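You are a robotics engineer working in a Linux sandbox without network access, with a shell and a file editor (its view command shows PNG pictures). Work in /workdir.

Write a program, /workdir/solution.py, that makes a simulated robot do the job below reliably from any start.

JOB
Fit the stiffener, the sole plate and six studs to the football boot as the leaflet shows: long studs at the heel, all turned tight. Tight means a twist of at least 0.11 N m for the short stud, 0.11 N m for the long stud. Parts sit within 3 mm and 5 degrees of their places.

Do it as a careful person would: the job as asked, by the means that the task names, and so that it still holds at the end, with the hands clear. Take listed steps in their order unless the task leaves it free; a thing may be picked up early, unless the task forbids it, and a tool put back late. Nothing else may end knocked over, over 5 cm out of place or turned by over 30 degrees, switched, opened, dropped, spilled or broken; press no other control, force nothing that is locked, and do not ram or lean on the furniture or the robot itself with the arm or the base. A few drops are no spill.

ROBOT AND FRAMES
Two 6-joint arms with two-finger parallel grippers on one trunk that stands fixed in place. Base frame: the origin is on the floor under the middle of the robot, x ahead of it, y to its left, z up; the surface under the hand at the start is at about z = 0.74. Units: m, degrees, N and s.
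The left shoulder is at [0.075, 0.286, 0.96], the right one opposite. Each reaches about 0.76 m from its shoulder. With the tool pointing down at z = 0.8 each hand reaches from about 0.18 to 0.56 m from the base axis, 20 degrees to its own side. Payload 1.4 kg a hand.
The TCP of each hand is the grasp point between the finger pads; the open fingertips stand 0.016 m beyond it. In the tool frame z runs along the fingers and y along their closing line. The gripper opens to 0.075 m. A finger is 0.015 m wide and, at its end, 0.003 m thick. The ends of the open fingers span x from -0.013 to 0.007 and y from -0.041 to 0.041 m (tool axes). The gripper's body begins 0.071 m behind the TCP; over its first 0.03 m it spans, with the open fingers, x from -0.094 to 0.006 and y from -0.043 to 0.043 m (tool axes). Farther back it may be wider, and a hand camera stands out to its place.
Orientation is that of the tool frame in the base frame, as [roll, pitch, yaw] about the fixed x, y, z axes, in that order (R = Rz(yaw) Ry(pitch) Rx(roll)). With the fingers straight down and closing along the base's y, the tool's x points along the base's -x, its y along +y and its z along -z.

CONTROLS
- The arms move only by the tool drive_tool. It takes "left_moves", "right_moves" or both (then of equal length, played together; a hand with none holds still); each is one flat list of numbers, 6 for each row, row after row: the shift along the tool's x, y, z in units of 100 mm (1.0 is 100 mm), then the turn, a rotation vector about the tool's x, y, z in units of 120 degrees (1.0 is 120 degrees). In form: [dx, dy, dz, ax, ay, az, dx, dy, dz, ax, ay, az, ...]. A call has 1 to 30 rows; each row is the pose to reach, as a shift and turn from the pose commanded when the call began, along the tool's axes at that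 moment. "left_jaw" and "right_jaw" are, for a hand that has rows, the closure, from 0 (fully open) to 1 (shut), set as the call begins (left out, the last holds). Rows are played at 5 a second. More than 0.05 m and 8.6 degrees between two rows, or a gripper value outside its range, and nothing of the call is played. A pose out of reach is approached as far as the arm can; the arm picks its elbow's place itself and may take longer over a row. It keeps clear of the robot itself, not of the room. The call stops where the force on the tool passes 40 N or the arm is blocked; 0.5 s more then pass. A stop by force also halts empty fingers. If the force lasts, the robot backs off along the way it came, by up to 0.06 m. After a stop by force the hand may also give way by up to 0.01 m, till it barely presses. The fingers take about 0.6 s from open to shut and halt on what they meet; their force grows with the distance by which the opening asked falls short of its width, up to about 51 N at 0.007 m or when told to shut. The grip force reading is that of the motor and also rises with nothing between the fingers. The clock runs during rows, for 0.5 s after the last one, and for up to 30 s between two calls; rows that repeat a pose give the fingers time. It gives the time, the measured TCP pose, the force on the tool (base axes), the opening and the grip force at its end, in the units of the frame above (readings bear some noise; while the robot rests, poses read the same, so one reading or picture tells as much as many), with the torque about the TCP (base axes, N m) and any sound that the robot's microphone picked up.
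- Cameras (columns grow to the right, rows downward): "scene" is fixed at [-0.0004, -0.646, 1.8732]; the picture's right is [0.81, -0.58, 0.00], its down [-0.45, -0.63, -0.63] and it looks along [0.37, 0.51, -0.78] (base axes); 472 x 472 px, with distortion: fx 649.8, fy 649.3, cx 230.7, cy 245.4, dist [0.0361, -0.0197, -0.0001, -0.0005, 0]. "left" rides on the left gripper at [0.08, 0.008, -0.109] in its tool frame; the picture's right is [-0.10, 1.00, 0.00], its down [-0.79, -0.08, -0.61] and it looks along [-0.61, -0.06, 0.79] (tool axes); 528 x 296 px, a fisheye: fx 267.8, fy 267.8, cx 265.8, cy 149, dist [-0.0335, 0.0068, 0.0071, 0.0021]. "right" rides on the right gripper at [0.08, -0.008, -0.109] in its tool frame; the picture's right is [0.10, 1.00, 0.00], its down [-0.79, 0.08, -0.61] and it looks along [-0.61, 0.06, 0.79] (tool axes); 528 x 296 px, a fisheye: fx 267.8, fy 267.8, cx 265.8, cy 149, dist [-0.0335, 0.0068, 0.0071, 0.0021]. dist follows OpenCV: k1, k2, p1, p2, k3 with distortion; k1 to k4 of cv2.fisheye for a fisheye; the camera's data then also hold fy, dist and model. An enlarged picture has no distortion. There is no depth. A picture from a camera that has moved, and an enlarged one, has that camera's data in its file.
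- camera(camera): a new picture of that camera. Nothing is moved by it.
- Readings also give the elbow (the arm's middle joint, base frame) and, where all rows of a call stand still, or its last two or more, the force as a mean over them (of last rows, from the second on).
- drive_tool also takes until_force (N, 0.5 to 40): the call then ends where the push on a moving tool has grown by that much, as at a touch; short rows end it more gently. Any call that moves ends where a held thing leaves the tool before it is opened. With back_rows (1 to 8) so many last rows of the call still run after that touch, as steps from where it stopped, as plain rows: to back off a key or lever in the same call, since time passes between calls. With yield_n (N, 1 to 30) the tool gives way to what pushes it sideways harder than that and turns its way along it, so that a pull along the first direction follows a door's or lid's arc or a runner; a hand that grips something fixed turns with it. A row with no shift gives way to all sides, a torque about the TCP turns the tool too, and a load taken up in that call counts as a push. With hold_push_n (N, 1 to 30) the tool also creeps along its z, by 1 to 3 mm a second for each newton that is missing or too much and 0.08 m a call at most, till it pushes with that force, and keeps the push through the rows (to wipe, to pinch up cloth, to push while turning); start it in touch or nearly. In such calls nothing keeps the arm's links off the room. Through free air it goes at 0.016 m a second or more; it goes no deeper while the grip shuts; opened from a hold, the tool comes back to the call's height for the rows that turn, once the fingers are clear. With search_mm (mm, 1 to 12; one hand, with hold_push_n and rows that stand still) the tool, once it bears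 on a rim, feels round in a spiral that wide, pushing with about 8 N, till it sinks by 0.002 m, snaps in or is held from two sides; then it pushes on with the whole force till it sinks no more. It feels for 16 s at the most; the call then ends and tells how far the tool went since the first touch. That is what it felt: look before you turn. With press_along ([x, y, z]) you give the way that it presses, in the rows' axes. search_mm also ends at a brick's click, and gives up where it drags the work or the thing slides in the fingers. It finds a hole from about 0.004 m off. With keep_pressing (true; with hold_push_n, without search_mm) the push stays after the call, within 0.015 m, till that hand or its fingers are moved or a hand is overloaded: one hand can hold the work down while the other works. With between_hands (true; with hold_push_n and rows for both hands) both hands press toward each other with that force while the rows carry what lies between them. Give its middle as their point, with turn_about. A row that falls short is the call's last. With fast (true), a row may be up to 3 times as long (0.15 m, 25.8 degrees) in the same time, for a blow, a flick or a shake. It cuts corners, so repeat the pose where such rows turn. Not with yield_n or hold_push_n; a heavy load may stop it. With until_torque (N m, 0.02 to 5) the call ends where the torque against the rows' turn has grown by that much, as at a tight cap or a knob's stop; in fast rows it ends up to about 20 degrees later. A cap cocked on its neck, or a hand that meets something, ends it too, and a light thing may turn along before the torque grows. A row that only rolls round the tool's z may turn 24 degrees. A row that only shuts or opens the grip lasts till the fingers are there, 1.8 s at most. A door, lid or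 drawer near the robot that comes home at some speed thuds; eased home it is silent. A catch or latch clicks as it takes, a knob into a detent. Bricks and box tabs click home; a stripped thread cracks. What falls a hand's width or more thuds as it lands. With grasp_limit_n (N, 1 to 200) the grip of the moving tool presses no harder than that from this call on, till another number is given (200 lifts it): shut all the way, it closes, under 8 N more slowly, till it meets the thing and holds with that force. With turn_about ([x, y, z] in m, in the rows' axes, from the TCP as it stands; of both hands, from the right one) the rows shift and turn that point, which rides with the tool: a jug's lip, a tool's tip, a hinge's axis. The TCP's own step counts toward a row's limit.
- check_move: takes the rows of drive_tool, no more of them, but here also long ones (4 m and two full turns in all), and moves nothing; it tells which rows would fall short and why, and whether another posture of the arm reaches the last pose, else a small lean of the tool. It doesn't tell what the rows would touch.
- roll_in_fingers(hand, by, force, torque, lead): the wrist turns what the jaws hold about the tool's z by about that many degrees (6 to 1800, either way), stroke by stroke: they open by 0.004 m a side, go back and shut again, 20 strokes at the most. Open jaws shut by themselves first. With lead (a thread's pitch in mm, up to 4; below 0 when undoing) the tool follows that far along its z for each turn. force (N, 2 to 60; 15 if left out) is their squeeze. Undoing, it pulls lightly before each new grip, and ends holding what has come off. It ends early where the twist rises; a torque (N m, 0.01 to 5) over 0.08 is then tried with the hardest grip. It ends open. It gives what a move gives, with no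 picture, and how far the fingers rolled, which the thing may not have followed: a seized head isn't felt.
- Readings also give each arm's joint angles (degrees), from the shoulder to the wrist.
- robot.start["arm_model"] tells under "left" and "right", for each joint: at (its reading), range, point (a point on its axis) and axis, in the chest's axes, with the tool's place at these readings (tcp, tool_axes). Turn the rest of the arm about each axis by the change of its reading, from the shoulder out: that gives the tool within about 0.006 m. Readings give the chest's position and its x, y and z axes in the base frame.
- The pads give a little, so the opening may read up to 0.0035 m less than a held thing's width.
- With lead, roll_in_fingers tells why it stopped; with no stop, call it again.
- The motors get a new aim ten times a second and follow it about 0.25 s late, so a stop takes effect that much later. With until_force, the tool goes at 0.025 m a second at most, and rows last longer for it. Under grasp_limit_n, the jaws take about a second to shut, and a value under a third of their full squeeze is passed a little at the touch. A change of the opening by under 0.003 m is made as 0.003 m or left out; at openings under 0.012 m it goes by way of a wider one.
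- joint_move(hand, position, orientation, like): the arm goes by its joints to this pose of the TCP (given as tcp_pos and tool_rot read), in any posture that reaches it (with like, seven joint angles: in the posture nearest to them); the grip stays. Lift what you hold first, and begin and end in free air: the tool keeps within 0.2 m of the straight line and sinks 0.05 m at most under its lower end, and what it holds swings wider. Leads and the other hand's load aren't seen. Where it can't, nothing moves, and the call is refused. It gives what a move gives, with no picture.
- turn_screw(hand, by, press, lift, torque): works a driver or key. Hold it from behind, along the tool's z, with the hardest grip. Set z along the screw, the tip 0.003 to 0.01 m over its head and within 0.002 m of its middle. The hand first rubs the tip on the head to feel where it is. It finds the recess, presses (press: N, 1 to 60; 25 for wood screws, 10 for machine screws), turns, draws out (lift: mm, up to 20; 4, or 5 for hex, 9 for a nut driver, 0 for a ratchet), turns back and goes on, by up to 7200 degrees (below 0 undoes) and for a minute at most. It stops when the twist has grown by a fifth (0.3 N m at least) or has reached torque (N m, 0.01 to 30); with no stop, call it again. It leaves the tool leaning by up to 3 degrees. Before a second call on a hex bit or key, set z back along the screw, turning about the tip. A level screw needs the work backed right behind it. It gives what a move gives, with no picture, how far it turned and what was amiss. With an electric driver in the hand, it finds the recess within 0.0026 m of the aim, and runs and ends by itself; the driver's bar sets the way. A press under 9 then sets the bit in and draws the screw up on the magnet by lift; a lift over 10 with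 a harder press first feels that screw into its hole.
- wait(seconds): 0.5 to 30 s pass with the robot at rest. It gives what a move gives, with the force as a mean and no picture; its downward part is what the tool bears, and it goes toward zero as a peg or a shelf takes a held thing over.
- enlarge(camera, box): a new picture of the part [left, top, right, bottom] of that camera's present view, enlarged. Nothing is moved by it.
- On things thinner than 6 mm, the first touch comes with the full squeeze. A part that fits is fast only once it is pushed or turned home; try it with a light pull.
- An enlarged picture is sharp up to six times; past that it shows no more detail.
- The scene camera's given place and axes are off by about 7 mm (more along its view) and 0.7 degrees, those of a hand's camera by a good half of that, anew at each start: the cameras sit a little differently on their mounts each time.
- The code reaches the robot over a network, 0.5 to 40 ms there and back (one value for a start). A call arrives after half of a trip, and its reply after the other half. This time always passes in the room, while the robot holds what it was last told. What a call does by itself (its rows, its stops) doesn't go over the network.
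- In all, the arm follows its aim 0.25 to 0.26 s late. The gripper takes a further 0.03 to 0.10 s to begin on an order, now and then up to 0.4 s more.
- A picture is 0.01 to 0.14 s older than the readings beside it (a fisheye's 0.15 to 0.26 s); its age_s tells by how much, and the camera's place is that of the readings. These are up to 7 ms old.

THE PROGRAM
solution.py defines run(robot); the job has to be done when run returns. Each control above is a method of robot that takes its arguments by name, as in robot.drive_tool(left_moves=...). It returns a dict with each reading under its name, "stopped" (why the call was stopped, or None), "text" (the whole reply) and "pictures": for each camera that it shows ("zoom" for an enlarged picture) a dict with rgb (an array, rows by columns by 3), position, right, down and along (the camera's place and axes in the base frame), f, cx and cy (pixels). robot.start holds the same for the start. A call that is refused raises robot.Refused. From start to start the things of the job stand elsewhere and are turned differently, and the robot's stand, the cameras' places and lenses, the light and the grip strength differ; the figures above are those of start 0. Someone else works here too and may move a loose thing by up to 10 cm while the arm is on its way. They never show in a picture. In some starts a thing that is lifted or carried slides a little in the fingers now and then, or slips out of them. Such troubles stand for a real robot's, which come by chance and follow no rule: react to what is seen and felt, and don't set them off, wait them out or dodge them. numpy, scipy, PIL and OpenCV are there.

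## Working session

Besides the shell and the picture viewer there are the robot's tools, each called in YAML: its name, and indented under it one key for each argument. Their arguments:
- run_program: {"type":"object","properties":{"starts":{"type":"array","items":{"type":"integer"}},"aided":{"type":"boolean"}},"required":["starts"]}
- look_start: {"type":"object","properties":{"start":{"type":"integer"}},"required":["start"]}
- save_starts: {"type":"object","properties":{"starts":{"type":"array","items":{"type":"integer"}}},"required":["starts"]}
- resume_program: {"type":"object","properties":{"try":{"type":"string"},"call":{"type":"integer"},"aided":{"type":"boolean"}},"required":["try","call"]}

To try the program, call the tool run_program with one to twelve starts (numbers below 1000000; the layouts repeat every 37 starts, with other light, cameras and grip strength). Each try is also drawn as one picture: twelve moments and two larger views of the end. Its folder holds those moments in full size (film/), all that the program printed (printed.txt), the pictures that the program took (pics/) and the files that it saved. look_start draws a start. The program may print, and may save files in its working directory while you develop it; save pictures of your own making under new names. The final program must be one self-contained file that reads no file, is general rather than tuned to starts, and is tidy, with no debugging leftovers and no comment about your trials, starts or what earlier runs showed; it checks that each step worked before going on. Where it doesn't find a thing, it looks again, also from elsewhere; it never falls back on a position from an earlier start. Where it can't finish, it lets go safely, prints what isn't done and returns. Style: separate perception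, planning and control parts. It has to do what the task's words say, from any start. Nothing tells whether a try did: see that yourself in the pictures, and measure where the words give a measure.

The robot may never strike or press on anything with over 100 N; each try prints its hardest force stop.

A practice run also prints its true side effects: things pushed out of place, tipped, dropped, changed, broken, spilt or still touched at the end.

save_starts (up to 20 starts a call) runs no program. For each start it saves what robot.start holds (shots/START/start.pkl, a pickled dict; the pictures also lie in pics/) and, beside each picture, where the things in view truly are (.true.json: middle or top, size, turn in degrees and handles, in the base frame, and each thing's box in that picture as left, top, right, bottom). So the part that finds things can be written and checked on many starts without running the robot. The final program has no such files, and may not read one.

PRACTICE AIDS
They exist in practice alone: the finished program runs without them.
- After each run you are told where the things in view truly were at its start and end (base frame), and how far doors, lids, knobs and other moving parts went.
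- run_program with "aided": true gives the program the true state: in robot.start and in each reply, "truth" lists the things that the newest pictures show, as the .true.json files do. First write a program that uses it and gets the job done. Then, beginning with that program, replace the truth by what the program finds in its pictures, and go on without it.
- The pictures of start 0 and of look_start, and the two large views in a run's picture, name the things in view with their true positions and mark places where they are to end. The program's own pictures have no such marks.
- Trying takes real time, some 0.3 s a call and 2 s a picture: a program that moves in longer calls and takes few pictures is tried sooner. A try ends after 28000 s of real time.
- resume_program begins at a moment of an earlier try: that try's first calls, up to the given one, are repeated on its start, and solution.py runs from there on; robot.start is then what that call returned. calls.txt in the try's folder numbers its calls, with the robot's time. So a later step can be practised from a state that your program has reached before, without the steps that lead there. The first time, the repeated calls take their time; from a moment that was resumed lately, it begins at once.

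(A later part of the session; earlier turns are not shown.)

```bash
cd /workdir && cat src/e_control.py
```

```text
# ====================================================================== control

class Stopped(Trouble):
    """The robot ended a move early."""


class Arm:
    """One arm with its camera. Poses are true ones, as far as the calibration knows.

    The joints are springs with dry friction, so the arm keeps its own aim for each joint and sends that as rows.
    """

    LOOSE = np.array([1, 0, 0, 0, 1, 1])  # joints whose play no weight takes up

    def __init__(self, robot, side):
        self.robot, self.side, self.partner = robot, side, None
        self.slack, self.q = np.zeros(6), None
        picture = robot.start["pictures"][side]
        self.lens = View(picture)
        left, _, right = np.linalg.svd(np.array([picture["right"], picture["down"], picture["along"]]).T)
        camera = pose(left @ right, picture["position"])
        self.calibration = Calibration(side, inverse(self._read_pose(robot.start)) @ camera)
        self._take(robot.start)
        self.aim, self.adrift, self.shut = self.q.copy(), False, False
        self.lag = {1: np.array([0.3, 1.1, 0.65, 0.8, 0.65, 0.6]), -1: -np.array([0.3, 1.5, 1.0, 0.8, 0.65, 0.6])}
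        self.kick = {1: np.array([0.42, 2.0, 1.0, 1.5, 1.1, 1.0]), -1: np.array([0.42, 2.3, 1.9, 1.5, 1.1, 1.0])}

    # ---- readings

    def _read_pose(self, reply):
        rotation = Rotation.from_euler("xyz", reply[self.side + "_tool_rot"], degrees=True).as_matrix()
        return pose(rotation, reply[self.side + "_tcp_pos"])

    def _take(self, reply):
        """Reads the joints, refined by the tool's place, which is told more finely than they are."""
        angles = np.array(reply[self.side + "_joint angles"])[[0, 1, 3, 4, 5, 6]] - [0, 0, 0, 0, 90, 0]
        q = angles * ([-1, 1, 1, 1, 1, -1] if self.side == "left" else [1, 1, 1, 1, -1, 1])
        slope = levers(self.side, q, np.zeros(3))
        miss = np.array(reply[self.side + "_tcp_pos"]) - forward(self.side, q)[:3, 3]
        q = q + slope.T @ np.linalg.solve(slope @ slope.T + 1e-6 * np.eye(3), miss)
        if self.q is not None:
            self.slack = np.clip(self.slack + (q - self.q) / self.calibration.play, -1, 1)
        self.q, self.gap, self.reply = q, reply[self.side + "_finger_gap"], reply

    @property
    def rest(self):
        """How far the aim lies from a joint that no spring pulls."""
        return (self.lag[1] + self.lag[-1]) / 2 * heft(self.side, self.q)

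    @property
    def friction(self):
        return (self.lag[1] - self.lag[-1]) / 2 * heft(self.side, self.q)

    @property
    def torques(self):
        return weight_torques(self.side, self.q) - STIFFNESS * (self.aim - self.q - self.rest)

    @property
    def joints(self):
        return self.q + self.calibration.error(self.torques, self.slack)

    @property
    def tool(self):
        return forward(self.side, self.joints)

    @property
    def camera(self):
        return self.tool @ self.calibration.mount()

    @property
    def boot(self):
        return self.calibration.boot()

    @property
    def strained(self):
        """Whether a joint is farther from its aim than friction explains."""
        return bool((np.abs(self.aim - self.q - self.rest) > self.friction + 1.2).any())

    @property
    def holds(self):
        return self.shut and self.gap > 2 * MM

    def joints_for(self, tool):
        if ease_at(self.side, tool) < -5:
            raise Trouble("a pose is out of reach of the %s arm" % self.side)
        return solve_joints(self.side, tool)

    # ---- moves

    def play(self, aims, gap=None, **options):
        """Sends aims for the joints as rows, 30 to a call."""
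        for first in range(0, len(aims), 30):
            back = inverse(forward(self.side, self.aim))
            twists = np.array([to_twist(back @ forward(self.side, q)) for q in aims[first:first + 30]])
            options[self.side + "_moves"] = np.c_[twists[:, :3] * 10, np.degrees(twists[:, 3:]) / 120].ravel().tolist()
            if gap is not None:
                options[self.side + "_jaw"], self.shut = float(np.clip(1 - gap / 0.075, 0, 1)), gap == 0
            self._take(self.robot.drive_tool(**options))
            self.aim = np.array(aims[first:first + 30][-1], float)
            cause = self.reply["stopped"] or ("out of reach" if "out of reach" in self.reply["text"] else None)
            if cause or self.adrift:
                self.anchor()
            if cause:
                self.partner._take(self.reply)
                self.partner.anchor()
                raise Stopped("the %s arm was stopped (%s)" % (self.side, cause))

    def anchor(self):
        """Aims the arm at the place where it is; after a stop of either arm its aim is not known."""
        self.aim, self.adrift = self.q.copy(), False
        tool = forward(self.side, self.aim)
        try:
            self._take(self.robot.joint_move(
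                hand=self.side, position=tool[:3, 3].tolist(), like=self.reply[self.side + "_joint angles"],
                orientation=Rotation.from_matrix(tool[:3, :3]).as_euler("xyz", degrees=True).tolist()))
        except self.robot.Refused:
            self.adrift = True

    def rows(self, aims, pace=1.0):
        """Rows from the present aim through these aims, as long as the pace allows."""
        result, last = [], self.aim
        for aim in aims:
            count = 1
            while True:
                between = np.linspace(last, aim, count + 1)
                frames = [forward(self.side, q) for q in between]
                steps = np.array([to_twist(inverse(a) @ b) for a, b in zip(frames, frames[1:])])
                excess = max(np.linalg.norm(steps[:, :3], axis=1).max() / (0.045 * pace),
                             np.degrees(np.linalg.norm(steps[:, 3:], axis=1).max()) / (8 * pace))
                if excess <= 1:
                    break
                count = max(count + 1, int(count * excess))
            result += list(between[1:])
            last = aim
        return result

    def led(self, way):
        """Aims that lead the joints along a way by as much as play and friction hold them back."""
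        aims, last, side = [], self.joints, self.slack
        for q in way:
            share = np.clip((q - last) / 0.3, -1, 1)
            side = np.where(np.abs(share) > 0.3, np.sign(share), side)
            drive = np.where(self.LOOSE & (np.abs(share) < 0.5), 0.5 * side, share)
            lead = ((1 + drive) * self.lag[1] + (1 - drive) * self.lag[-1]) / 2 * heft(self.side, q)
            aim = self.calibration.readings_for(q) + self.calibration.play * side + lead
            aims.append(np.clip(aim, -AIM_RANGE, AIM_RANGE))
            last = q
        return aims

    def move(self, *tools, pace=1.0, gap=None, hold=3, **options):
        """Goes through the poses, straight in the joints from one to the next."""
        self.move_joints([self.joints_for(tool) for tool in tools], pace, gap, hold, **options)

    def move_joints(self, way, pace=1.0, gap=None, hold=3, **options):
        travel = way[-1] - (way[-2] if len(way) > 1 else self.joints)
        aims = self.rows(self.led(way), pace)
        self.play(aims + aims[-1:] * hold, gap, **options)
        behind = (self.aim - self.q) / heft(self.side, self.q)
        for j in np.nonzero((np.abs(travel) > 2.5) & (not self.strained))[0]:
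            lag = self.lag[int(np.sign(travel[j]))]
            lag[j] += 0.25 * np.clip(behind[j] - lag[j], -0.5, 0.5)

    def travel(self, goal, pace=1.0, gap=None):
        self.move(*route(self.side, self.tool, goal), pace=pace, gap=gap)
        if self.strained:
            log("strained", self.aim - self.q)
            self.anchor()
            self.move(goal, pace=0.3)

    def at_ease(self, slack=None):
        """Offsets of the aim that leave each joint well within its friction, and its play taken up."""
        return self.rest + 0.5 * self.LOOSE * self.friction * (self.slack if slack is None else slack)

    def relax(self):
        self.play(self.rows([self.q + self.at_ease()]) + [self.q + self.at_ease()] * 2)

    def nudge(self, change):
        """Moves joints by less than their friction would let them, with one short kick each.

        The base is drawn along slowly instead, as the heavy arm would coast on through its play.
        """
        before, change = self.joints, np.clip(change, -1.0, 1.0)
        sign = np.sign(change)
        slack = np.where(sign, sign, self.slack)
        start = self.q + self.calibration.play * (slack - self.slack)
        kick = np.where(sign > 0, self.kick[1], self.kick[-1]) * heft(self.side, self.q)
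        peak = np.where(sign, start + sign * kick + change / 0.6, start + self.at_ease())
        after = start + change + self.at_ease(slack)
        drawn = np.linspace(self.q[0] + 0.6 * sign[0] * kick[0], start[0] + change[0] + sign[0] * kick[0],
                            2 + int(abs(start[0] + change[0] - self.q[0]) / 0.12)) if sign[0] else []
        peak[0] = after[0] = drawn[0] if sign[0] else self.aim[0]
        rows = self.rows([peak, after], 1.05)
        if len(rows) > 2 and np.count_nonzero(change) > 1:
            first = np.where(np.arange(6) == np.argmax(np.abs(peak - self.aim) * [1, 2, 1, 0.5, 0.5, 0.1]), change, 0)
            self.nudge(first)
            return self.nudge(change - first)
        if sign[0]:
            rows += [np.r_[base, after[1:]] for base in [*drawn[1:], drawn[-1], drawn[-1]]]
            after[0] = drawn[-1] - 0.4 * sign[0] * kick[0]
        self.play(rows + [after] * 2)
        went = (self.joints - before) * sign
        for j in np.nonzero(change)[0]:
            kick, short = self.kick[int(sign[j])], abs(change[j]) - went[j]
            stuck = went[j] < min(0.04, 0.4 * abs(change[j]))
            more = (0.1 if j else 0.03) + 0.5 * short if stuck else np.clip(0.5 * short, -0.3, 0.3)
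            kick[j] = np.clip(kick[j] + more, 0.1, 3.4)

    def correction(self, goal, point, within, height, degrees):
        """The change of the joints that is still due before the tool is at the goal.

        Small misses are left to the base, the wrist's pitch and, for the height, the shoulder.
        """
        tool, q = self.tool, self.joints
        slope = levers(self.side, q, point)
        if np.degrees(norm(to_twist(inverse(tool) @ goal)[3:])) > degrees:
            change = self.joints_for(goal) - q
            return np.where(np.abs(change) > [0.03, 0.06, 0.08, 0.1, 0.15, 0.15], change, 0)
        change = np.zeros(6)
        change[[0, 1, 3]] = np.linalg.solve(slope[:, [0, 1, 3]], carry(goal, point) - carry(tool, point))
        effect = np.linalg.norm(slope * change, axis=0) / MM
        return np.where(effect > [within, height, 0, within, 0, 0], change, 0)

    def settle(self, goal, point=FINGER_CORNER, within=0.5, height=0.8, degrees=1.5, tries=12):
        """Brings a point of the tool to its place in the goal pose, within so many mm across and in height."""
        for _ in range(tries):
            change = self.correction(goal, point, within, height, degrees)
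            if not change.any():
                return True
            if np.abs(change).max() > 2.0:
                self.move_joints([self.joints + change], pace=0.3)
            else:
                self.nudge(change)
        return False

    def pushing(self, q, newtons):
        """What the aims must lie beyond the joints for the fingertips to push down with that force."""
        return -newtons * np.degrees(levers(self.side, q, FINGER_CORNER)[2]) / STIFFNESS

    def lower(self, depth):
        """Lets the fingertips down by the shoulder alone, or up if the depth is negative."""
        start = self.q + self.at_ease()
        turn = -depth / levers(self.side, self.q, FINGER_CORNER)[2, 1]
        slip = np.sign(depth) * (self.friction[1] + 0.15)
        aims = [start + np.eye(6)[1] * (slip + part) for part in np.linspace(0, turn, 4)]
        self.play(self.rows(aims) + aims[-1:] * 3)

    def press(self, newtons):
        """Pushes straight down on what the fingers hold against."""
        aim = self.q + self.at_ease() + self.pushing(self.q, newtons) + np.eye(6)[1] * self.friction[1]
        self.play(self.rows([aim], 0.3) + [aim] * 3)

    def swing(self, tool, place, first, last, newtons=0.0, wait=0, gap=None, **options):
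        """Takes the hand through that pose, turned from first to last about the upright through the place."""
        angles = np.linspace(first, last, 1 + max(1, int(np.ceil(abs(last - first) / 7))))[1:]
        way = [self.joints_for(level(place, angle) @ shift(*-place) @ tool) for angle in angles]
        aims = [aim + self.pushing(q, newtons) for aim, q in zip(self.led(way), way)]
        self.play([self.aim] * wait + self.rows(aims) + aims[-1:] * 2, gap, **options)

    @property
    def twist(self):
        """The torque on the tool about the upright, with the joints' friction in it."""
        return self.reply[self.side + "_moment"][2]

    def withdraw(self, gap, height):
        """Lets go and lifts the hand."""
        self.grip(gap)
        self.move(backed_off(self.side, self.tool, height), pace=0.4)

    def grip(self, gap, newtons=None, rows=3):
        """Sets the jaws. A hand that bears on something may be taken as stopped, and is then told again."""
        options = {} if newtons is None else {"grasp_limit_n": newtons}
        try:
            self.play([self.aim] * rows, gap, **options)
        except Stopped:
            self.play([self.aim] * rows, gap, **options)

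    # ---- pictures

    def picture(self):
        return View(self.robot.camera(camera=self.side)["pictures"][self.side])

    def close_up(self, points, margin=8 * MM):
        """An enlarged picture of these places."""
        points = carry(inverse(self.camera), points)
        pixels = self.lens.pixels(points)
        border = margin / MM * self.lens.pixels_per_mm(points).max()
        low, high = pixels.min(0) - border, pixels.max(0) + border
        half = np.clip((high - low) / 2, 44, self.lens.size / 2)
        middle = np.clip((low + high) / 2, half, self.lens.size - half)
        box = [int(v) for v in np.r_[middle - half, middle + half]]
        return View(self.robot.enlarge(camera=self.side, box=box)["pictures"]["zoom"])

    def close_ups(self, thing, frame, margin=8 * MM):
        """Enlarged pictures of a thing: a long one in two halves."""
        points = thing.outline
        halves = [points[points[:, 0] < 0.02], points[points[:, 0] > -0.02]] if thing.marks else [points]
        return [self.close_up(carry(frame, half), margin) for half in halves]

    def blockers(self, solids=()):
        """The gripper and these bodies of the base frame, in the camera's frame."""
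        seat, back = inverse(self.calibration.mount()), inverse(self.camera)
        return [solid.moved(seat) for solid in gripper_solids(self.gap)] + [solid.moved(back) for solid in solids]

    def locate(self, views, model, guess, spread, reach_mm=0, turn=0, solids=(), flat=True):
        """Fits a thing near the guessed pose; the sighting's pose is in the base frame.

        It is first sought in its own plane if it is flat, else across the line of sight.
        """
        camera, blockers = self.camera, self.blockers(solids)
        frame = inverse(camera) @ guess
        if reach_mm:
            frame = (slide(views, frame, model, blockers, reach_mm, turn) if flat
                     else slide_across(views, frame, model, blockers, reach_mm))
        wide = (7, 5, 4) if reach_mm >= 15 else ()
        sighting = align(views, frame, model, blockers, spread, wide + (3, 2, 1.3, 0.8, 0.6))
        return sighting._replace(pose=camera @ sighting.pose)


class Wrench:
    """A hand that turns a standing stud by its flats, in strokes that end at the heading low."""

    def __init__(self, arm, pitch, low, heading):
        self.arm, self.pitch, self.low, self.heading = arm, pitch, low, heading
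        self.idle, self.snug, self.offset = [], False, np.zeros(3)

    def turn(self, place, heading, **options):
        try:
            self.arm.swing(corner_pose(place, 0, self.pitch), place, self.heading, heading, **options)
            self.heading = heading
        except Stopped:
            self.heading = heading_of(self.arm.tool)
            raise

    @property
    def twist(self):
        """The twist on the stud: what the arm reads beyond the friction of the idle strokes."""
        return self.arm.twist - (np.median(self.idle) if self.idle else 0.15)

    def stroke(self, place, wary):
        """One stroke, with a light grip till the stud is snug; tells whether it is tight."""
        if not self.snug:
            try:
                self.turn(place, self.low, wait=6, gap=0, grasp_limit_n=12, **({"until_torque": 0.1} if wary else {}))
                self.snug = self.twist > 0.1
                if not self.snug:
                    self.idle.append(self.arm.twist)
            except Stopped:
                log("stroke stopped")
                self.snug = True
            state(self.arm, "turned", place)
        return self.snug and self.tighten(place)

    def tighten(self, place):
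        """Goes on in small steps with the hardest grip."""
        self.arm.grip(0, 200, rows=6)
        if abs(self.arm.gap - STUD_FLATS) > 2.5 * MM:
            raise Trouble("the fingers have lost the stud")
        twists = []
        while self.heading > self.low - 3:
            self.turn(place, self.heading - 3)
            twists.append(self.twist)
            state(self.arm, "step %.2f" % twists[-1], place)
            if len(twists) > 1 and min(twists[-2:]) > 0.8 * TIGHT and np.mean(twists[-2:]) > TIGHT:
                return True
        self.snug = len(twists) < 8 or max(twists[-3:]) > 0.06
        self.arm.relax()
        return False

    def go_back(self, place):
        """Opens and turns back to the next pair of flats, making up for the miss of the time before."""
        self.turn(place + self.offset, self.heading + STROKE, wait=2, gap=0.03)
        state(self.arm, "back", place)
        self.offset = np.clip(self.offset + 0.6 * (place - corner_of(self.arm.tool)), -5 * MM, 5 * MM)
```

```bash
cd /workdir && cat src/d_planning.py; cat dbg.py short.py full.py
```

```text
# ====================================================================== planning
# Joints: base, shoulder, elbow, wrist pitch, wrist yaw, wrist roll.

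UPPER_ARM, FOREARM, WRIST = 0.264, np.array([0.245, 0, 0.06]), 0.074
HAND = np.array([0.044, 0, 0.1663])
FLANGE_TO_TOOL = np.array([[0, 0, 1.0], [0, 1, 0], [-1, 0, 0]])
BASE = {"left": np.array([0.06, 0.3, 0.96]), "right": np.array([0.06, -0.3, 0.96])}
JOINT_AXES = (2, 1, 1, 1, 2, 2)
WRIST_RANGE = np.array([81, 81, 111])
AIM_RANGE = np.array([180, 180, 171, 87, 87, 117])
CAMERA = np.array([0.08, 0, -0.109])
TRUNK_FRONT, TRUNK_TOP, COLUMN = 0.215, 0.9, 0.115  # how near the hand's camera may come to the robot itself
STIFFNESS = np.radians([80, 80, 80, 10, 10, 10])  # N m for each degree
CRUISE_Z = SOLE_Z + 0.068
RIB_GRIP_Z, LUG_GRIP_Z, STUD_GRIP_Z = 4.2 * MM, 6.9 * MM, 2.6 * MM
TURNING_GRIP_Z = 3.4 * MM
FIRST_TURN, STROKE = 30, 60
STUD_ORDER = (0, 2, 1, 3, 5, 4)
TIGHT = 2 * 0.11  # N m: twice what is asked, as the twist is read only roughly

Grasp = namedtuple("Grasp", "tool gap width")


class Trouble(Exception):
    """A step cannot go on as it is."""


def attitude(heading, pitch):
    """The tool's axes with upright pads, the fingers leaning from straight down by pitch toward heading."""
    return rot_z(heading) @ rot_y(-pitch) @ np.diag([-1.0, 1, -1])


def corner_pose(place, heading, pitch):
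    """The tool's pose that puts the fingertips' lowest corners to both sides of that place."""
    return pose(attitude(heading, pitch), place) @ shift(*-FINGER_CORNER)


def bearing(side, place):
    return np.degrees(np.arctan2(place[1] - BASE[side][1], place[0] - BASE[side][0]))


def links(side, q):
    """The frames of the six joints."""
    steps = [pose(rot_z(q[0]), BASE[side]), pose(rot_y(q[1]), (0.02, 0, 0)), pose(rot_y(q[2] - 90), (0, 0, UPPER_ARM)),
             pose(rot_y(q[3]), FOREARM), pose(rot_z(q[4]), (WRIST, 0, 0)), pose(rot_x(q[5]) @ FLANGE_TO_TOOL)]
    frames = [steps[0]]
    for step in steps[1:]:
        frames.append(frames[-1] @ step)
    return frames


def forward(side, q):
    return links(side, q)[-1] @ shift(*HAND)


def solve_joints(side, tool):
    """The joints for a pose of the tool, or None if it is too far."""
    wrist = carry(tool, -HAND) - BASE[side]
    base = np.degrees(np.arctan2(wrist[1], wrist[0]))
    fingers = rot_z(-base) @ tool[:3, 2]
    dip, yaw = np.arctan2(-fingers[2], fingers[0]), np.degrees(np.arcsin(fingers[1]))
    out, up = np.hypot(*wrist[:2]) - 0.02 - WRIST * np.cos(dip), wrist[2] + WRIST * np.sin(dip)
    fore = norm(FOREARM)
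    cosine = (out ** 2 + up ** 2 - UPPER_ARM ** 2 - fore ** 2) / (2 * UPPER_ARM * fore)
    if abs(cosine) > 1:
        return None
    bend = np.arccos(cosine)
    shoulder = np.degrees(np.arctan2(out, up) - np.arctan2(fore * np.sin(bend), UPPER_ARM + fore * cosine))
    elbow = np.degrees(bend + np.arctan2(FOREARM[2], FOREARM[0]))
    rest = (rot_z(base) @ rot_y(np.degrees(dip)) @ rot_z(yaw)).T @ tool[:3, :3] @ FLANGE_TO_TOOL.T
    return np.array([base, shoulder, elbow, np.degrees(dip) - shoulder - elbow + 90, yaw,
                     np.degrees(np.arctan2(rest[2, 1], rest[1, 1]))])


def ease_at(side, tool):
    """About how many degrees the arm has to spare before a joint's limit, a nearly straight elbow or the trunk."""
    q = solve_joints(side, tool)
    if q is None:
        return -np.inf
    camera = carry(tool, CAMERA)
    room = min(max(camera[0] - TRUNK_FRONT, camera[2] - TRUNK_TOP), norm((camera - BASE[side])[:2]) - COLUMN)
    return min((q[2] - 42) / 2, 162 - q[2], q[1] + 60, *(WRIST_RANGE - np.abs(q[3:])), room / (4 * MM))


def levers(side, q, point):
    """How far a point of the tool goes for one degree of each joint, as columns."""
    frames = links(side, q)
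    place = carry(frames[-1], HAND + point)
    return np.radians([np.cross(frame[:3, k], place - frame[:3, 3]) for frame, k in zip(frames, JOINT_AXES)]).T


def weight_torques(side, q):
    """What the arm's own weight does at each joint, in N m."""
    frames = links(side, q)
    at = [frame[:3, 3] for frame in frames]
    masses = [(1.3, (at[1] + at[2]) / 2, 1), (1.0, (at[2] + at[3]) / 2, 2), (0.45, 0.3 * at[3] + 0.7 * at[4], 3),
              (0.4, carry(frames[5], [0, 0, 0.03]), 4), (0.6, carry(frames[5], [0.025, 0, 0.08]), 5)]
    axes = [frame[:3, k] for frame, k in zip(frames, JOINT_AXES)]
    moments = [sum(mass * (centre - at[j]) for mass, centre, link in masses if link >= j) for j in range(6)]
    return np.array([9.81 * (moment[0] * axis[1] - moment[1] * axis[0]) for moment, axis in zip(moments, axes)])


def heft(side, q):
    """The joints' friction against the usual: the shoulder's grows with the weight that it bears."""
    return np.r_[1, (2 + max(2, weight_torques(side, q)[1])) / 11.5, 1, 1, 1, 1]


class Calibration:
    """Tells the true pose of a hand and its camera from the motors' readings.

    The unknowns are the joints' zeros, their sag under weight, their play, the camera's seat on the
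    hand and the place of the boot, which stands still and serves as the target.
    """

    EXPECTED = np.r_[np.zeros(6), 0.08, 0.04, 0.08, 0.3, 0.5, 0.5, 0.13, 0.01, 0.01, 0.06, 0.18, 0.16, np.zeros(10)]
    SPREAD = np.r_[np.full(6, 2.0), 0.02, 0.02, 0.05, 0.2, 0.3, 0.1, 0.06, 0.01, 0.01, 0.06, 0.1, 0.1,
                   4, 4, 4, 0.4, 0.4, 0.4, 30, 30, 2.5, 5]

    def __init__(self, side, mount):
        self.side, self.given_mount = side, mount
        self.values = self.EXPECTED.copy()
        self.first_boot, self.fingers, self.records = None, None, []

    def error(self, torques, slack, values=None):
        values = self.values if values is None else values
        return values[:6] + values[6:12] * torques - values[12:18] * slack

    @property
    def play(self):
        return np.maximum(self.values[12:18], 0.02)

    def readings_for(self, true):
        return true - self.error(weight_torques(self.side, true - self.values[:6]), 0.0)

    def mount(self, values=None):
        values = self.values if values is None else values
        return self.given_mount @ from_twist(np.r_[values[18:21] * MM, np.radians(values[21:24])])

    def boot(self, values=None):
        values = self.values if values is None else values
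        return self.first_boot @ level(values[24:27] * MM, values[27])

    @staticmethod
    def _whitener(sighting, millimetres, degrees):
        spread = np.linalg.inv(sighting.information + np.eye(6))
        return np.linalg.cholesky(np.linalg.inv(
            spread + np.diag(np.r_[[millimetres * MM] * 3, [np.radians(degrees)] * 3] ** 2))).T

    def add_fingers(self, sighting):
        self.fingers = (inverse(sighting.pose), self._whitener(sighting, 0.15, 1.0))
        self.solve()

    def add_boot(self, q, torques, slack, sighting):
        if self.first_boot is None:
            seen = forward(self.side, q + self.error(torques, slack)) @ self.mount() @ sighting.pose
            self.first_boot = level([*seen[:2, 3], SOLE_Z], yaw_of(seen))
        self.records.append((q, torques, slack, inverse(sighting.pose), self._whitener(sighting, 0.4, 0.1)))
        self.solve()

    def _misfit(self, values):
        seat = inverse(self.mount(values))
        parts = [(values - self.EXPECTED) / self.SPREAD]
        if self.fingers:
            parts.append(self.fingers[1] @ to_twist(self.fingers[0] @ seat))
        for q, torques, slack, unseen, whitener in self.records:
            tool = forward(self.side, q + self.error(torques, slack, values))
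            parts.append(whitener @ to_twist(unseen @ seat @ inverse(tool) @ self.boot(values)))
        return np.concatenate(parts)

    def solve(self):
        self.values = least_squares(self._misfit, self.values, loss="soft_l1", f_scale=2.0, x_scale=self.SPREAD,
                                    max_nfev=12).x


def corner_of(tool):
    return carry(tool, FINGER_CORNER)


def heading_of(tool):
    return np.degrees(np.arctan2(-tool[0, 1], tool[1, 1]))


def pitch_of(tool):
    fingers = rot_z(-heading_of(tool)) @ tool[:3, 2]
    return np.degrees(np.arctan2(fingers[0], -fingers[2]))


def polar(side, tool):
    """Bearing, distance and height of the fingertips, and the hand's swing from the bearing and its pitch."""
    place = corner_of(tool)
    angle = bearing(side, place)
    return np.array([angle, norm((place - BASE[side])[:2]), place[2], wrap(heading_of(tool) - angle), pitch_of(tool)])


def within_reach(side, angle, distance, z, swing, pitch, spare=0.0):
    """The pose with these polar figures, but nearer to the arm's base or farther from it if it has to be."""
    tools = [corner_pose([*(BASE[side] + rot_z(angle) @ [distance + change, 0, 0])[:2], z], angle + swing, pitch)
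             for change in sorted(np.arange(-25, 11) * 0.01, key=abs) if distance + change > 0.1]
    easy = next((tool for tool in tools if ease_at(side, tool) >= spare), None)
    return max(tools, key=partial(ease_at, side)) if easy is None else easy


def raised(side, tool, z, spare=0.0):
    """The pose with the fingertips at that height."""
    angle, distance, _, swing, pitch = polar(side, tool)
    return within_reach(side, angle, distance, z, swing, pitch, spare)


def route(side, start, goal):
    """Poses that lead from start to goal: up, across above everything on the table, and down."""
    def climb(tool):
        z = corner_of(tool)[2]
        heights = np.linspace(z, CRUISE_Z, 2 + int((CRUISE_Z - z) / 0.03))[1:] if z < CRUISE_Z else []
        return [tool] + [raised(side, tool, height) for height in heights]

    up, down = climb(start), climb(goal)
    first, last = polar(side, up[-1]), polar(side, down[-1])
    count = int(np.abs((last - first) / [8, 0.06, 0.06, 15, 15]).max()) + 1
    across = [within_reach(side, *figures) for figures in np.linspace(first, last, count + 1)[1:-1]]
    return up[1:] + across + down[::-1]


def backed_off(side, tool, height):
    """The pose from which the shoulder alone lowers the fingertips by that much to this pose."""
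    q = solve_joints(side, tool)
    if q is None:
        return shift(z=height) @ tool
    return forward(side, q + np.eye(6)[1] * height / levers(side, q, FINGER_CORNER)[2, 1])


def level_as(goal, tool, point, degrees):
    """The goal, but leaning about the point as the tool does if that is within so many degrees of it."""
    turn = tool[:3, :3] @ goal[:3, :3].T
    lean = turn @ rot_z(-yaw_of(turn))
    centre = carry(goal, point)
    return goal if tilt_of(lean) > degrees else pose(lean, centre) @ shift(*-centre) @ goal


def is_seated(offset):
    """Whether a flat part, that far off its seat, lies in it."""
    return (norm(offset[:2, 3]) < 1.8 * MM and offset[2, 3] < 1.0 * MM and abs(yaw_of(offset)) < 1.8
            and tilt_of(offset) < 2.5)


def is_started(offset):
    """Whether a stud, that far off its seat, stands in its insert."""
    return norm(offset[:2, 3]) < 1.5 * MM and offset[2, 3] < 4.8 * MM


def balls_at(tool, gap):
    balls = hand_balls(gap)
    return carry(tool, balls[:, :3]), balls[:, 3]


def on_boot(frame):
    return frame[2, 3] > SOLE_Z - 0.02


def ease_beside_boot(side, tool, gap, boot, margin=0.008):
    """The arm's ease, or the mm by which a hand at the table clears the boot, its stand and the leaflet."""
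    centres, radii = balls_at(tool, gap)
    local = carry(inverse(boot), centres)
    room = min((np.linalg.norm(np.maximum(np.abs(local - middle) - half, 0), axis=1) - radii).min()
               for middle, half in BOOT_BOXES)
    return min(ease_at(side, tool), np.inf if on_boot(tool) else (room - margin) / MM)


def room_between(tool, other, gap=0.075):
    (centres, radii), (others, other_radii) = balls_at(tool, gap), balls_at(other, gap)
    return (np.linalg.norm(centres[:, None] - others, axis=2) - radii[:, None] - other_radii).min()


def looking_pose(mount, target, heading, elevation, distance, slant):
    """The pose from which the camera sees the target that many degrees (slant) off the fingers' direction."""
    axes = attitude(heading, 90 - elevation - slant)
    eye = target - distance * rot_z(heading) @ rot_y(elevation)[:, 0]
    return pose(axes, eye - axes @ mount[:3, 3])


def overlook(side, mount, target, distance):
    """A pose that shows the target from well above, clear of the fingers."""
    tools = [looking_pose(mount, target, bearing(side, target), elevation, distance * share, 18)
             for share in (1, 0.8) for elevation in (*range(64, 25, -4), 70, 76, 82)]
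    return max(tools, key=lambda tool: min(6, ease_at(side, tool)))


def watching_pose(side, mount, target, heading, elevation, others):
    """The nearest pose from which to watch the target along about that heading, clear of the other hand's poses."""
    for distance in np.arange(0.22, 0.46, 0.02):
        for turn, rise, slant in product((0, 10, -10), (0, -5), (20, 27, 36)):
            tool = looking_pose(mount, target, heading + turn, elevation + rise, distance, slant)
            if (ease_at(side, tool) > 5 and balls_at(tool, 0.075)[0][:, 2].min() > SOLE_Z + 0.04
                    and min(room_between(tool, other) for other in others) > 0.04):
                return tool
    raise Trouble("the %s camera finds no place to watch from" % side)


def rib_grasp(side, part, boot):
    """How to take the stiffener by its rib so as to lay it in the pocket, or None.

    The jaws may be askew: the light part turns to lie flat between them as they shut.
    """
    options = []
    for ahead, pitch in product((-0.016, 0, 0.016), (38, 42, 46, 50)):
        grip = corner_pose([ahead, 0, RIB_GRIP_Z], 0, pitch)
        laying = ease_at(side, boot @ shift(*(POCKET + 0.02 * UP)) @ grip)
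        for skew, flip in product(range(-30, 31, 5), (0, 180)):
            tool = part @ pose(rot_z(flip)) @ level([ahead, 0, 0], skew) @ shift(-ahead) @ grip
            gap = 0.034 + 0.0005 * abs(skew)
            taking = ease_beside_boot(side, tool, gap, boot, 0.012)
            if taking >= 2 and laying >= 0:
                spare = min(7, taking, laying, ease_at(side, raised(side, tool, CRUISE_Z, 4)))
                cost = 150 * abs(ahead) + 0.2 * abs(skew) + 0.04 * (pitch - 38) ** 2
                options.append((spare - cost, Grasp(tool, gap, RIB_WIDTH)))
    return max(options, key=lambda option: option[0])[1] if options else None


def raking_poses(side, part):
    """Two poses between which the shut fingertips draw one end of the stiffener toward the arm."""
    end = min((carry(part, [x, 0, 5 * MM]) for x in (-0.026, 0.026)), key=lambda p: norm(p - BASE[side]))
    outward = rot_z(bearing(side, end))[:, 0]
    for pitch, roll in ((44, 0), (48, 0), (52, 30), (56, 30)):
        axes = attitude(bearing(side, end), pitch) @ rot_z(roll)
        tools = [pose(axes, end + way * outward) @ shift(*-FINGER_CORNER) for way in (0.022, -0.04)]
        if ease_at(side, tools[0]) > (2 if pitch < 56 else -3):
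            return tools
    raise Trouble("the stiffener lies out of reach")


def lug_grip(lug, heading, pitch):
    """The tool in the plate's frame as it holds a lug: by its ends if the heading is across the plate."""
    return corner_pose([POCKET[0], lug * LUG_OFFSET, LUG_GRIP_Z], heading, pitch)


def lug_grasp(side, part, boot):
    """How to take the plate by the ends of the lug that will lie nearer to the arm, or None."""
    lug = np.sign(carry(inverse(boot), BASE[side])[1])

    def spare(grip):
        return min(10, ease_at(side, part @ grip), ease_at(side, boot @ shift(z=0.03) @ grip))

    grip = max((lug_grip(lug, -lug * 90, pitch) for pitch in (30, 35, 40, 45)), key=spare)
    return Grasp(part @ grip, LUG_LENGTH + 0.018, LUG_LENGTH) if spare(grip) >= 0 else None


def plate_shift(side, part, boot):
    """How to take a plate that lies awkwardly, and the pose in which to let it go at a better place."""
    height = part[2, 3] if not on_boot(part) else boot[2, 3] - SOLE_Z + TABLE_Z
    place, options = [*(BASE[side][:2] + [0.38, 0.03]), height], []
    for lug, heading, pitch, share in product((-1, 1), (0, 90, 180, 270), (20, 30, 42), (0, 0.3, 0.6)):
        grip = lug_grip(lug, heading, pitch)
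        left_over = share * wrap(yaw_of(part) - yaw_of(boot))
        target = level(place, yaw_of(boot) + left_over) @ grip
        spare = min(8, ease_beside_boot(side, part @ grip, 0.058, boot), ease_at(side, target))
        width = LUG_LENGTH if heading % 180 else LUG_THICKNESS
        options.append((spare - 0.05 * abs(left_over) + 10 * width, Grasp(part @ grip, width + 0.018, width), target))
    return max(options, key=lambda option: option[0])[1:]


def stud_hover(side, place, boot):
    """A pose above a stud in the block from which the camera sees it closely."""
    def merit(swing):
        tool = corner_pose(place + 0.03 * UP, bearing(side, place) + swing, 38)
        return min(5, ease_beside_boot(side, tool, 0.034, boot)) - 0.02 * abs(swing)

    swing = max(range(-90, 91, 15), key=merit)
    return backed_off(side, corner_pose(place, bearing(side, place) + swing, 38), 0.05)


def stud_grasp(side, stud, pitch, boot):
    """The ease of taking a standing stud by two flats with that pitch, and the best heading for it."""
    place = carry(stud, [0, 0, STUD_GRIP_Z])
    ahead = bearing(side, place)
    options = []
    for swing in wrap(yaw_of(stud) - ahead, 60) + np.array([-120, -60, 0, 60, 120]):
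        tool = corner_pose(place, ahead + swing, pitch)
        options.append((min(8, ease_beside_boot(side, tool, 0.032, boot)) - 0.04 * abs(swing), ahead + swing))
    return max(options)


def sweep(side, place, pitch, span):
    """The ease and the lowest heading of the easiest turn of that span round a standing stud."""
    headings = round(bearing(side, place)) + np.arange(-60, 61, 5)
    eases = [ease_at(side, corner_pose(place, heading, pitch)) for heading in headings]
    count = span // 5 + 1
    return max((min(eases[k:k + count]), headings[k]) for k in range(len(headings) - count + 1))


def stud_transfer(side, stud, seat, boot):
    """The pitch, the heading in the block and the heading on the boot with which to move a stud."""
    options = []
    for pitch in (35, 40, 45, 50):
        taking, heading = stud_grasp(side, stud, pitch, boot)
        setting, low = sweep(side, seat[:3, 3], pitch, FIRST_TURN)
        options.append((min(taking, setting) - 0.1 * abs(pitch - 39), pitch, heading, low + FIRST_TURN))
    return max(options)[1:]


def stroke_plan(side, place):
    """The pitch and the lowest heading for the strokes that turn a stud."""
    options = {pitch: sweep(side, place, pitch, STROKE + 10) for pitch in (35, 40, 45)}
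    pitch = max(options, key=lambda pitch: min(10, options[pitch][0]) - 0.1 * pitch)
    return pitch, options[pitch][1]


import pickle, time, os, base64, io
np.set_printoptions(precision=2, suppress=True, linewidth=220)
_N = [0]
STATE = None
ROBOT = [None]
def show(arm, views, tag, *things):
    """things: (model, base pose)"""
    back = inverse(arm.camera)
    for view in views:
        im = view.rgb.astype(np.uint8).copy()
        for model, frame in things:
            for edge in visible_edges(model, back @ frame, arm.blockers()):
                for p in view.project(back @ frame, edge)[1]:
                    cv2.circle(im, tuple(int(round(v * 16)) for v in p), 12, (0, 255, 0), -1, cv2.LINE_AA, 4)
        _N[0] += 1
        cv2.imwrite('o%03d_%s.jpg' % (_N[0], tag), im[::-1, ::-1, ::-1], [cv2.IMWRITE_JPEG_QUALITY, 92])
def fmt(T):
    return '%s yaw %.1f tilt %.1f' % (T[:3, 3] * 1e3, yaw_of(T), tilt_of(T))
class Counted:
    def __init__(self, robot):
        self.r, self.n, self.start, self.Refused, self.truth = robot, 0, robot.start, robot.Refused, {}
        ROBOT[0] = self; self.t = 0
    def __getattr__(self, name):
        f = getattr(self.r, name)
        def call(**k):
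            r = f(**k); self.n += 1; self.t = r.get('t', self.t)
            if r.get('truth'): self.truth = r['truth']
            return r
        return call
class _P(pickle.Pickler):
    def persistent_id(self, o):
        if isinstance(o, Counted): return 'robot'
        if isinstance(o, type) and o.__name__ in globals() and globals()[o.__name__] is o and o.__module__ == __name__: return 'c:' + o.__name__
        if isinstance(o, np.ndarray) and o.size > 50000: return 'big'
def checkpoint(name, robot, state):
    b = io.BytesIO(); _P(b).dump((state, robot.n))
    open('ck_%s.pkl' % name, 'wb').write(b.getvalue()); print('CHECKPOINT', name, robot.n)
def restore(robot):
    class U(pickle.Unpickler):
        def persistent_load(self, p):
            return robot if p == 'robot' else None if p == 'big' else globals()[p[2:]]
    state, robot.n = U(io.BytesIO(base64.b64decode(STATE))).load()
    return state
_play = Arm.play
def _logged(self, aims, gap=None, **options):
    q, aim = self.q.copy(), self.aim.copy()
    try:
        _play(self, aims, gap, **options)
    finally:
        with open('moves.pkl', 'ab') as f:
            pickle.dump(dict(side=self.side, q0=q, aim0=aim, aims=np.array(aims), q=self.q.copy(), gap=self.gap, t=self.reply['t'], force=self.reply[self.side + '_force'], moment=self.reply[self.side + '_moment'], joints=self.joints, options=options), f)
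Arm.play = _logged
def truth(robot, word):
    t = robot.truth; t = t.get('things', t) if isinstance(t, dict) else t
    return [x for x in t if word in x['name']]
def log(*a):
    print('%5.0f %4d' % (ROBOT[0].t, ROBOT[0].n), *[round(x, 4) if isinstance(x, float) else x for x in a])
def dump(arm, views, tag, frame, **more):
    with open('notes.pkl', 'ab') as f:
        pickle.dump(dict(n=_N[0], tag=tag, side=arm.side, camera=arm.camera, tool=arm.tool, gap=arm.gap, frame=frame, boot=arm.boot if arm.calibration.first_boot is not None else None,
                         views=[v.__dict__ | {'rgb': cv2.imencode('.jpg', v.rgb.astype(np.uint8), [cv2.IMWRITE_JPEG_QUALITY, 97, cv2.IMWRITE_JPEG_SAMPLING_FACTOR, cv2.IMWRITE_JPEG_SAMPLING_FACTOR_444])[1]} for v in views], **more), f)
def note(arm, views, tag, model, s):
    show(arm, views, tag.replace(' ', '_'), (model, s.pose))
    dump(arm, views, tag, s.pose)
    log('  o%03d' % _N[0], arm.side[0], tag, fmt(s.pose), '%.2f' % s.support, s.count)
def offset(a, b):
    t = to_twist(inverse(a) @ b)
    return '(%.1f %.1f %.1f | %.1f %.1f %.1f)' % (*(t[:3] * 1e3), *np.degrees(t[3:]))
def tr(word):
    return [(x['centre'], x['yaw'], x['tilt']) for x in truth(ROBOT[0], word)]
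def state(arm, tag, place):
    r = arm.reply; s = arm.side
    log('   ', tag, 'c', (corner_of(arm.tool) - place) * 1e3, 'hd %.1f' % heading_of(arm.tool), 'lag', arm.aim - arm.q - arm.rest, 'gap', arm.gap, r[s + '_grip_force'], 'M', r[s + '_moment'], 'F', r[s + '_force'], [x for x in r['text'].split('\n') if 'sound' in x or 'hear' in x or 'crack' in x])
def snapshot(job):
    import traceback; print(''.join(traceback.format_exc().splitlines(True)[-9:-1]))
    _N[0] += 1; log('snapshot o%03d' % _N[0], job.left.gap, job.right.gap)
    for c in ('scene', 'left', 'right'):
        cv2.imwrite('o%03d_trouble_%s.jpg' % (_N[0], c), job.robot.r.camera(camera=c)['pictures'][c]['rgb'][..., ::-1]); job.robot.n += 1

Job.screw_home = lambda self, arm, hole: None
def run(robot):
    import sys, contextlib
    robot = Counted(robot)
    with open('log.txt', 'w', buffering=1) as f, contextlib.redirect_stdout(f):
        if STATE is None:
            Job(robot).carry_out()
        else:
            restore(robot).carry_out(FIRST)
    print(''.join(l for l in open('log.txt') if l.startswith(('Trouble', 'Not done', 'All parts')))[-700:])

def run(robot):
    import sys, contextlib
    robot = Counted(robot)
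    with open('log.txt', 'w', buffering=1) as f, contextlib.redirect_stdout(f):
        if STATE is None:
            Job(robot).carry_out()
        else:
            restore(robot).carry_out(FIRST)
    print(''.join(l for l in open('log.txt') if l.startswith(('Trouble', 'Not done', 'All parts')))[-700:])
```

```bash
cd /workdir && cat src/a_geometry.py src/b_shapes.py
```

```text
"""Fits the stiffener, the sole plate and six studs to a football boot.

Parts: geometry, the shapes of the things, perception, planning, control, the job.
Lengths are in metres and angles in degrees unless a name says otherwise.
"""
from collections import namedtuple
from functools import partial
from itertools import product

import cv2
import numpy as np
from scipy.ndimage import gaussian_filter1d
from scipy.optimize import least_squares
from scipy.spatial import ConvexHull
from scipy.spatial.transform import Rotation

# ====================================================================== geometry

MM = 1e-3
UP = np.array([0.0, 0.0, 1.0])


def rot_x(angle):
    c, s = np.cos(np.radians(angle)), np.sin(np.radians(angle))
    return np.array([[1, 0, 0], [0, c, -s], [0, s, c]])


def rot_y(angle):
    c, s = np.cos(np.radians(angle)), np.sin(np.radians(angle))
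    return np.array([[c, 0, s], [0, 1, 0], [-s, 0, c]])


def rot_z(angle):
    c, s = np.cos(np.radians(angle)), np.sin(np.radians(angle))
    return np.array([[c, -s, 0], [s, c, 0], [0, 0, 1]])


def pose(rotation=np.eye(3), position=(0, 0, 0)):
    result = np.eye(4)
    result[:3, :3], result[:3, 3] = rotation, position
    return result


def shift(x=0.0, y=0.0, z=0.0):
    return pose(position=(x, y, z))


def level(position, yaw):
    return pose(rot_z(yaw), position)


def inverse(frame):
    return pose(frame[:3, :3].T, -frame[:3, :3].T @ frame[:3, 3])


def carry(frame, points):
    return np.asarray(points) @ frame[:3, :3].T + frame[:3, 3]


def from_twist(twist):
    """A pose from a shift and a rotation vector in radians."""
    return pose(cv2.Rodrigues(np.array(twist[3:], float))[0], twist[:3])


def to_twist(frame):
    return np.r_[frame[:3, 3], Rotation.from_matrix(frame[:3, :3]).as_rotvec()]


def yaw_of(frame):
    return np.degrees(np.arctan2(frame[1, 0], frame[0, 0]))


def tilt_of(frame):
    return np.degrees(np.arccos(np.clip(frame[2, 2], -1, 1)))


def wrap(angle, period=360.0):
    return (angle + period / 2) % period - period / 2


def norm(vector):
    return float(np.linalg.norm(vector))


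def ring(radius, z, count=24, centre=(0, 0), start=0.0):
    a = np.radians(start + np.arange(count) * 360 / count)
    return np.c_[centre[0] + radius * np.cos(a), centre[1] + radius * np.sin(a), np.full(count, z)]


def rounded_box(half_x, half_y, radius, z):
    a = np.radians([0, 30, 60, 90])
    corner = np.c_[half_x - radius + radius * np.cos(a), half_y - radius + radius * np.sin(a)]
    return at_height(np.vstack([corner, corner[::-1] * [-1, 1], -corner, corner[::-1] * [1, -1]]), z)


def at_height(points, z):
    return np.c_[np.asarray(points)[:, :2], np.full(len(points), z)]


def along_contour(corners, step):
    """Evenly spaced points and tangents on a closed polygon."""
    sides = np.roll(corners, -1, 0) - corners
    lengths = np.linalg.norm(sides, axis=1)
    ends = np.cumsum(lengths)
    count = max(6, int(ends[-1] / step))
    way = (np.arange(count) + 0.5) * ends[-1] / count
    k = np.searchsorted(ends, way)
    tangents = sides[k] / lengths[k, None]
    return corners[k] + tangents * (way - ends[k] + lengths[k])[:, None], tangents


def faces_eye(points, tangents, eye):
    """Where the outer side of a counter-clockwise level contour is turned to the eye."""
    return tangents[:, 1] * (eye[0] - points[:, 0]) - tangents[:, 0] * (eye[1] - points[:, 1]) > 0


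class Solid:
    """A convex body."""

    def __init__(self, corners, planes=None):
        self.corners = np.asarray(corners, float)
        self.planes = np.unique(ConvexHull(corners).equations.round(7), axis=0) if planes is None else planes

    def moved(self, frame):
        normals = self.planes[:, :3] @ frame[:3, :3].T
        return Solid(carry(frame, self.corners), np.c_[normals, self.planes[:, 3] - normals @ frame[:3, 3]])

    def meets_rays(self, eye, points, margin, reach=1.0):
        """Which lines of sight to the points, drawn out by the factor reach, pass through the body."""
        height = self.planes[:, :3] @ eye + self.planes[:, 3] - margin
        slope = (points - eye) @ self.planes[:, :3].T
        crossing = -height / np.where(np.abs(slope) < 1e-12, 1e-12, slope)
        enter = np.where(slope < 0, crossing, 0).max(1, initial=0)
        return enter < np.where(slope >= 0, crossing, reach).min(1, initial=reach)

    def outline(self, eye, step, others=()):
        """Points and tangents of the silhouette, but for those in line with the other bodies."""
        ahead = self.corners.mean(0) - eye
        right = np.cross(ahead, [0.1, 0.2, 1.0])
        rays = self.corners - eye
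        flat = np.c_[rays @ right, rays @ np.cross(right, ahead) / norm(ahead)] / (rays @ ahead)[:, None]
        order = cv2.convexHull((flat * 1e3).astype(np.float32), clockwise=False, returnPoints=False)[:, 0]
        points, tangents = along_contour(self.corners[order], step)
        free = np.ones(len(points), bool)
        for other in others:
            free &= ~other.meets_rays(eye, points, 0.3 * MM, reach=2.0)
        return points[free], tangents[free]

# ====================================================================== shapes
# Boot and plate: x from heel to toe, z = 0 on the boot's sole and under the plate.
# Stud: z = 0 under its flange, x through a corner of its hexagon.

TABLE_Z = 0.74
SOLE_Z = TABLE_Z + 0.125
HOLES = np.array([[88, 27], [88, -20], [34, 28], [34, -28], [-100, -19], [-100, 19]]) * MM
HOLE_IS_HEEL = HOLES[:, 0] < 0
INSERT_TOP = 4.4 * MM
POCKET = np.array([-32, 0, -2]) * MM
PLATE_TOP = 5.1 * MM
BLOCK_TOP = 18 * MM
BLOCK_SEATS = np.array([[x, y] for x in (-50, 0, 50) for y in (-25, 25)]) * MM
THREAD_LENGTH, THREAD_PITCH = 5 * MM, 0.8 * MM
STUD_FLATS, RIB_WIDTH = 14 * MM, 11.4 * MM
LUG_LENGTH, LUG_THICKNESS, LUG_OFFSET = 40 * MM, 5 * MM, 21.5 * MM

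_TOE = [(53, -48.5), (78, -44.5), (99, -38.6), (116, -29.3), (129.5, -17.2), (137.6, -5.5), (140.2, 7.7),
        (137.6, 21), (129.5, 31.2), (116, 41), (99, 47.6), (78, 50), (53, 50)]
_HEEL = [(-80, 35.8), (-98, 34.3), (-116, 30.8), (-129, 23.3), (-137.5, 12), (-140, 0), (-137.5, -12),
         (-129, -23.3), (-116, -30.8), (-98, -34.3), (-80, -35.8)]
_WAIST = [(31.5, 45.6), (19, 37.1), (6, 30.8), (-6, 26.7), (-19, 24.4), (-32, 23.6), (-45, 24.3), (-57, 26.5),
          (-69, 30.5)]
SOLE_OUTLINE = (np.array(_TOE + [(27, 44.6), (0, 36.6), (-27, 33.6), (-53, 35.2)] + _HEEL
                         + [(-53, -37.8), (-27, -40), (0, -43), (27, -47)]) * [0.9954, 0.977] - [0.2, 0]) * MM
PLATE_OUTLINE = np.array(_TOE + _WAIST + _HEEL + [(x, -y) for x, y in _WAIST[:0:-1]] + [(33, -47.2)]) * MM
BOOT_BOXES = np.array([[(0, 0, -60), (142, 52, 62)], [(0, 0, -117), (160, 75, 8)], [(-85, -60, -95), (20, 45, 25)],
                       [(70, 290, 0), (190, 110, 150)]]) * MM


def stack(*layers):
    return Solid(np.vstack(layers) * MM)


INSERT = stack(ring(4.35, 0, 16), ring(4.35, 3.55, 16), ring(3.55, 4.36, 16))
PLATED_INSERT = stack(ring(4.35, 2.8, 16), ring(4.35, 3.55, 16), ring(3.55, 4.36, 16))
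FLANGE = stack(rounded_box(45, 13, 4, 0.3), rounded_box(45, 13, 4, 1.4))
RIB = stack(rounded_box(36.9, 5.7, 3, 1.7), rounded_box(36.9, 5.7, 3, 10.7), rounded_box(35.4, 4.2, 1.5, 12.1))
LUGS = [stack(rounded_box(20, 2.5, 1, 4), rounded_box(20, 2.5, 1, 12)).moved(shift(POCKET[0], y))
        for y in (-LUG_OFFSET, LUG_OFFSET)]
BLOCK = stack(rounded_box(75, 50, 1, 0), rounded_box(75, 50, 1, 18))
BOOT_BODY = Solid(np.vstack([at_height(SOLE_OUTLINE * 1.1, z) for z in (-0.04, 0.02)]))
STUD_FLANGE = stack(ring(9.49, 0.2), ring(9.49, 1.0))
STUD_THREAD = stack(ring(2.5, 0, 12), ring(2.5, -5, 12))
STUD_HEXAGON = {heel: stack(ring(8.05, 1.2, 6), ring(8.05, top, 6)) for heel, top in ((False, 8.85), (True, 12.9))}
STUD_TIP = {heel: stack(ring(6.7, foot), ring(4.9, foot + 5.5), ring(4.1, foot + 6.2))
            for heel, foot in ((False, 8.85), (True, 12.9))}

FINGER_CORNER = np.array([6, 0, 16]) * MM
FINGER = [stack([(6, 0, 16), (-5.5, 0, 16), (6, 3, 16), (-5.5, 3, 16)],
                [(6, 0, -11), (-30, 0, -11), (6, 7.8, -11), (-30, 7.8, -11)]),
          stack([(6, 0, -11), (-30, 0, -11), (6, 7.8, -11), (-30, 7.8, -11)],
                [(6, 0, -75), (-94, 0, -75), (6, 24, -75), (-94, 24, -75)])]
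PALM = stack([(x, y, z) for x in (-100, 8) for y in (-65, 65) for z in (-110, -68)])


def hand_balls(gap):
    """Balls (x, y, z, radius) in the tool frame that cover the hand and its camera."""
    half = gap / MM / 2
    fingers = [(x, side * (half + y), z, radius) for side in (-1, 1) for x, y, z, radius in (
        (2, 1.5, 12, 4), (-4, 4, -5, 9), (-22, 4, -8, 8), (-6, 9, -35, 12), (-42, 9, -35, 12), (-10, 14, -65, 16),
        (-76, 14, -65, 16))]
    palm = [(x, y, -88, 21) for x in (-80, -46, -12) for y in (-45, 0, 45)]
    rest = [(80, 0, -109, 16), (55, 0, -110, 10), (30, 0, -110, 10), (-44, 0, -130, 42), (-44, 0, -170, 42)]
    return np.array(fingers + palm + rest) * MM


def stud_seat(hole):
    return shift(*HOLES[hole], PLATE_TOP)


def stud_solids(heel):
    return [STUD_FLANGE, STUD_HEXAGON[heel], STUD_TIP[heel]]


def gripper_solids(gap):
    """The fingers and the palm in the tool frame."""
    mirrors = [pose(np.diag([1.0, side, 1.0]), (0, side * gap / 2, 0)) for side in (-1, 1)]
    return [part.moved(mirror) for part in FINGER for mirror in mirrors] + [PALM]
```

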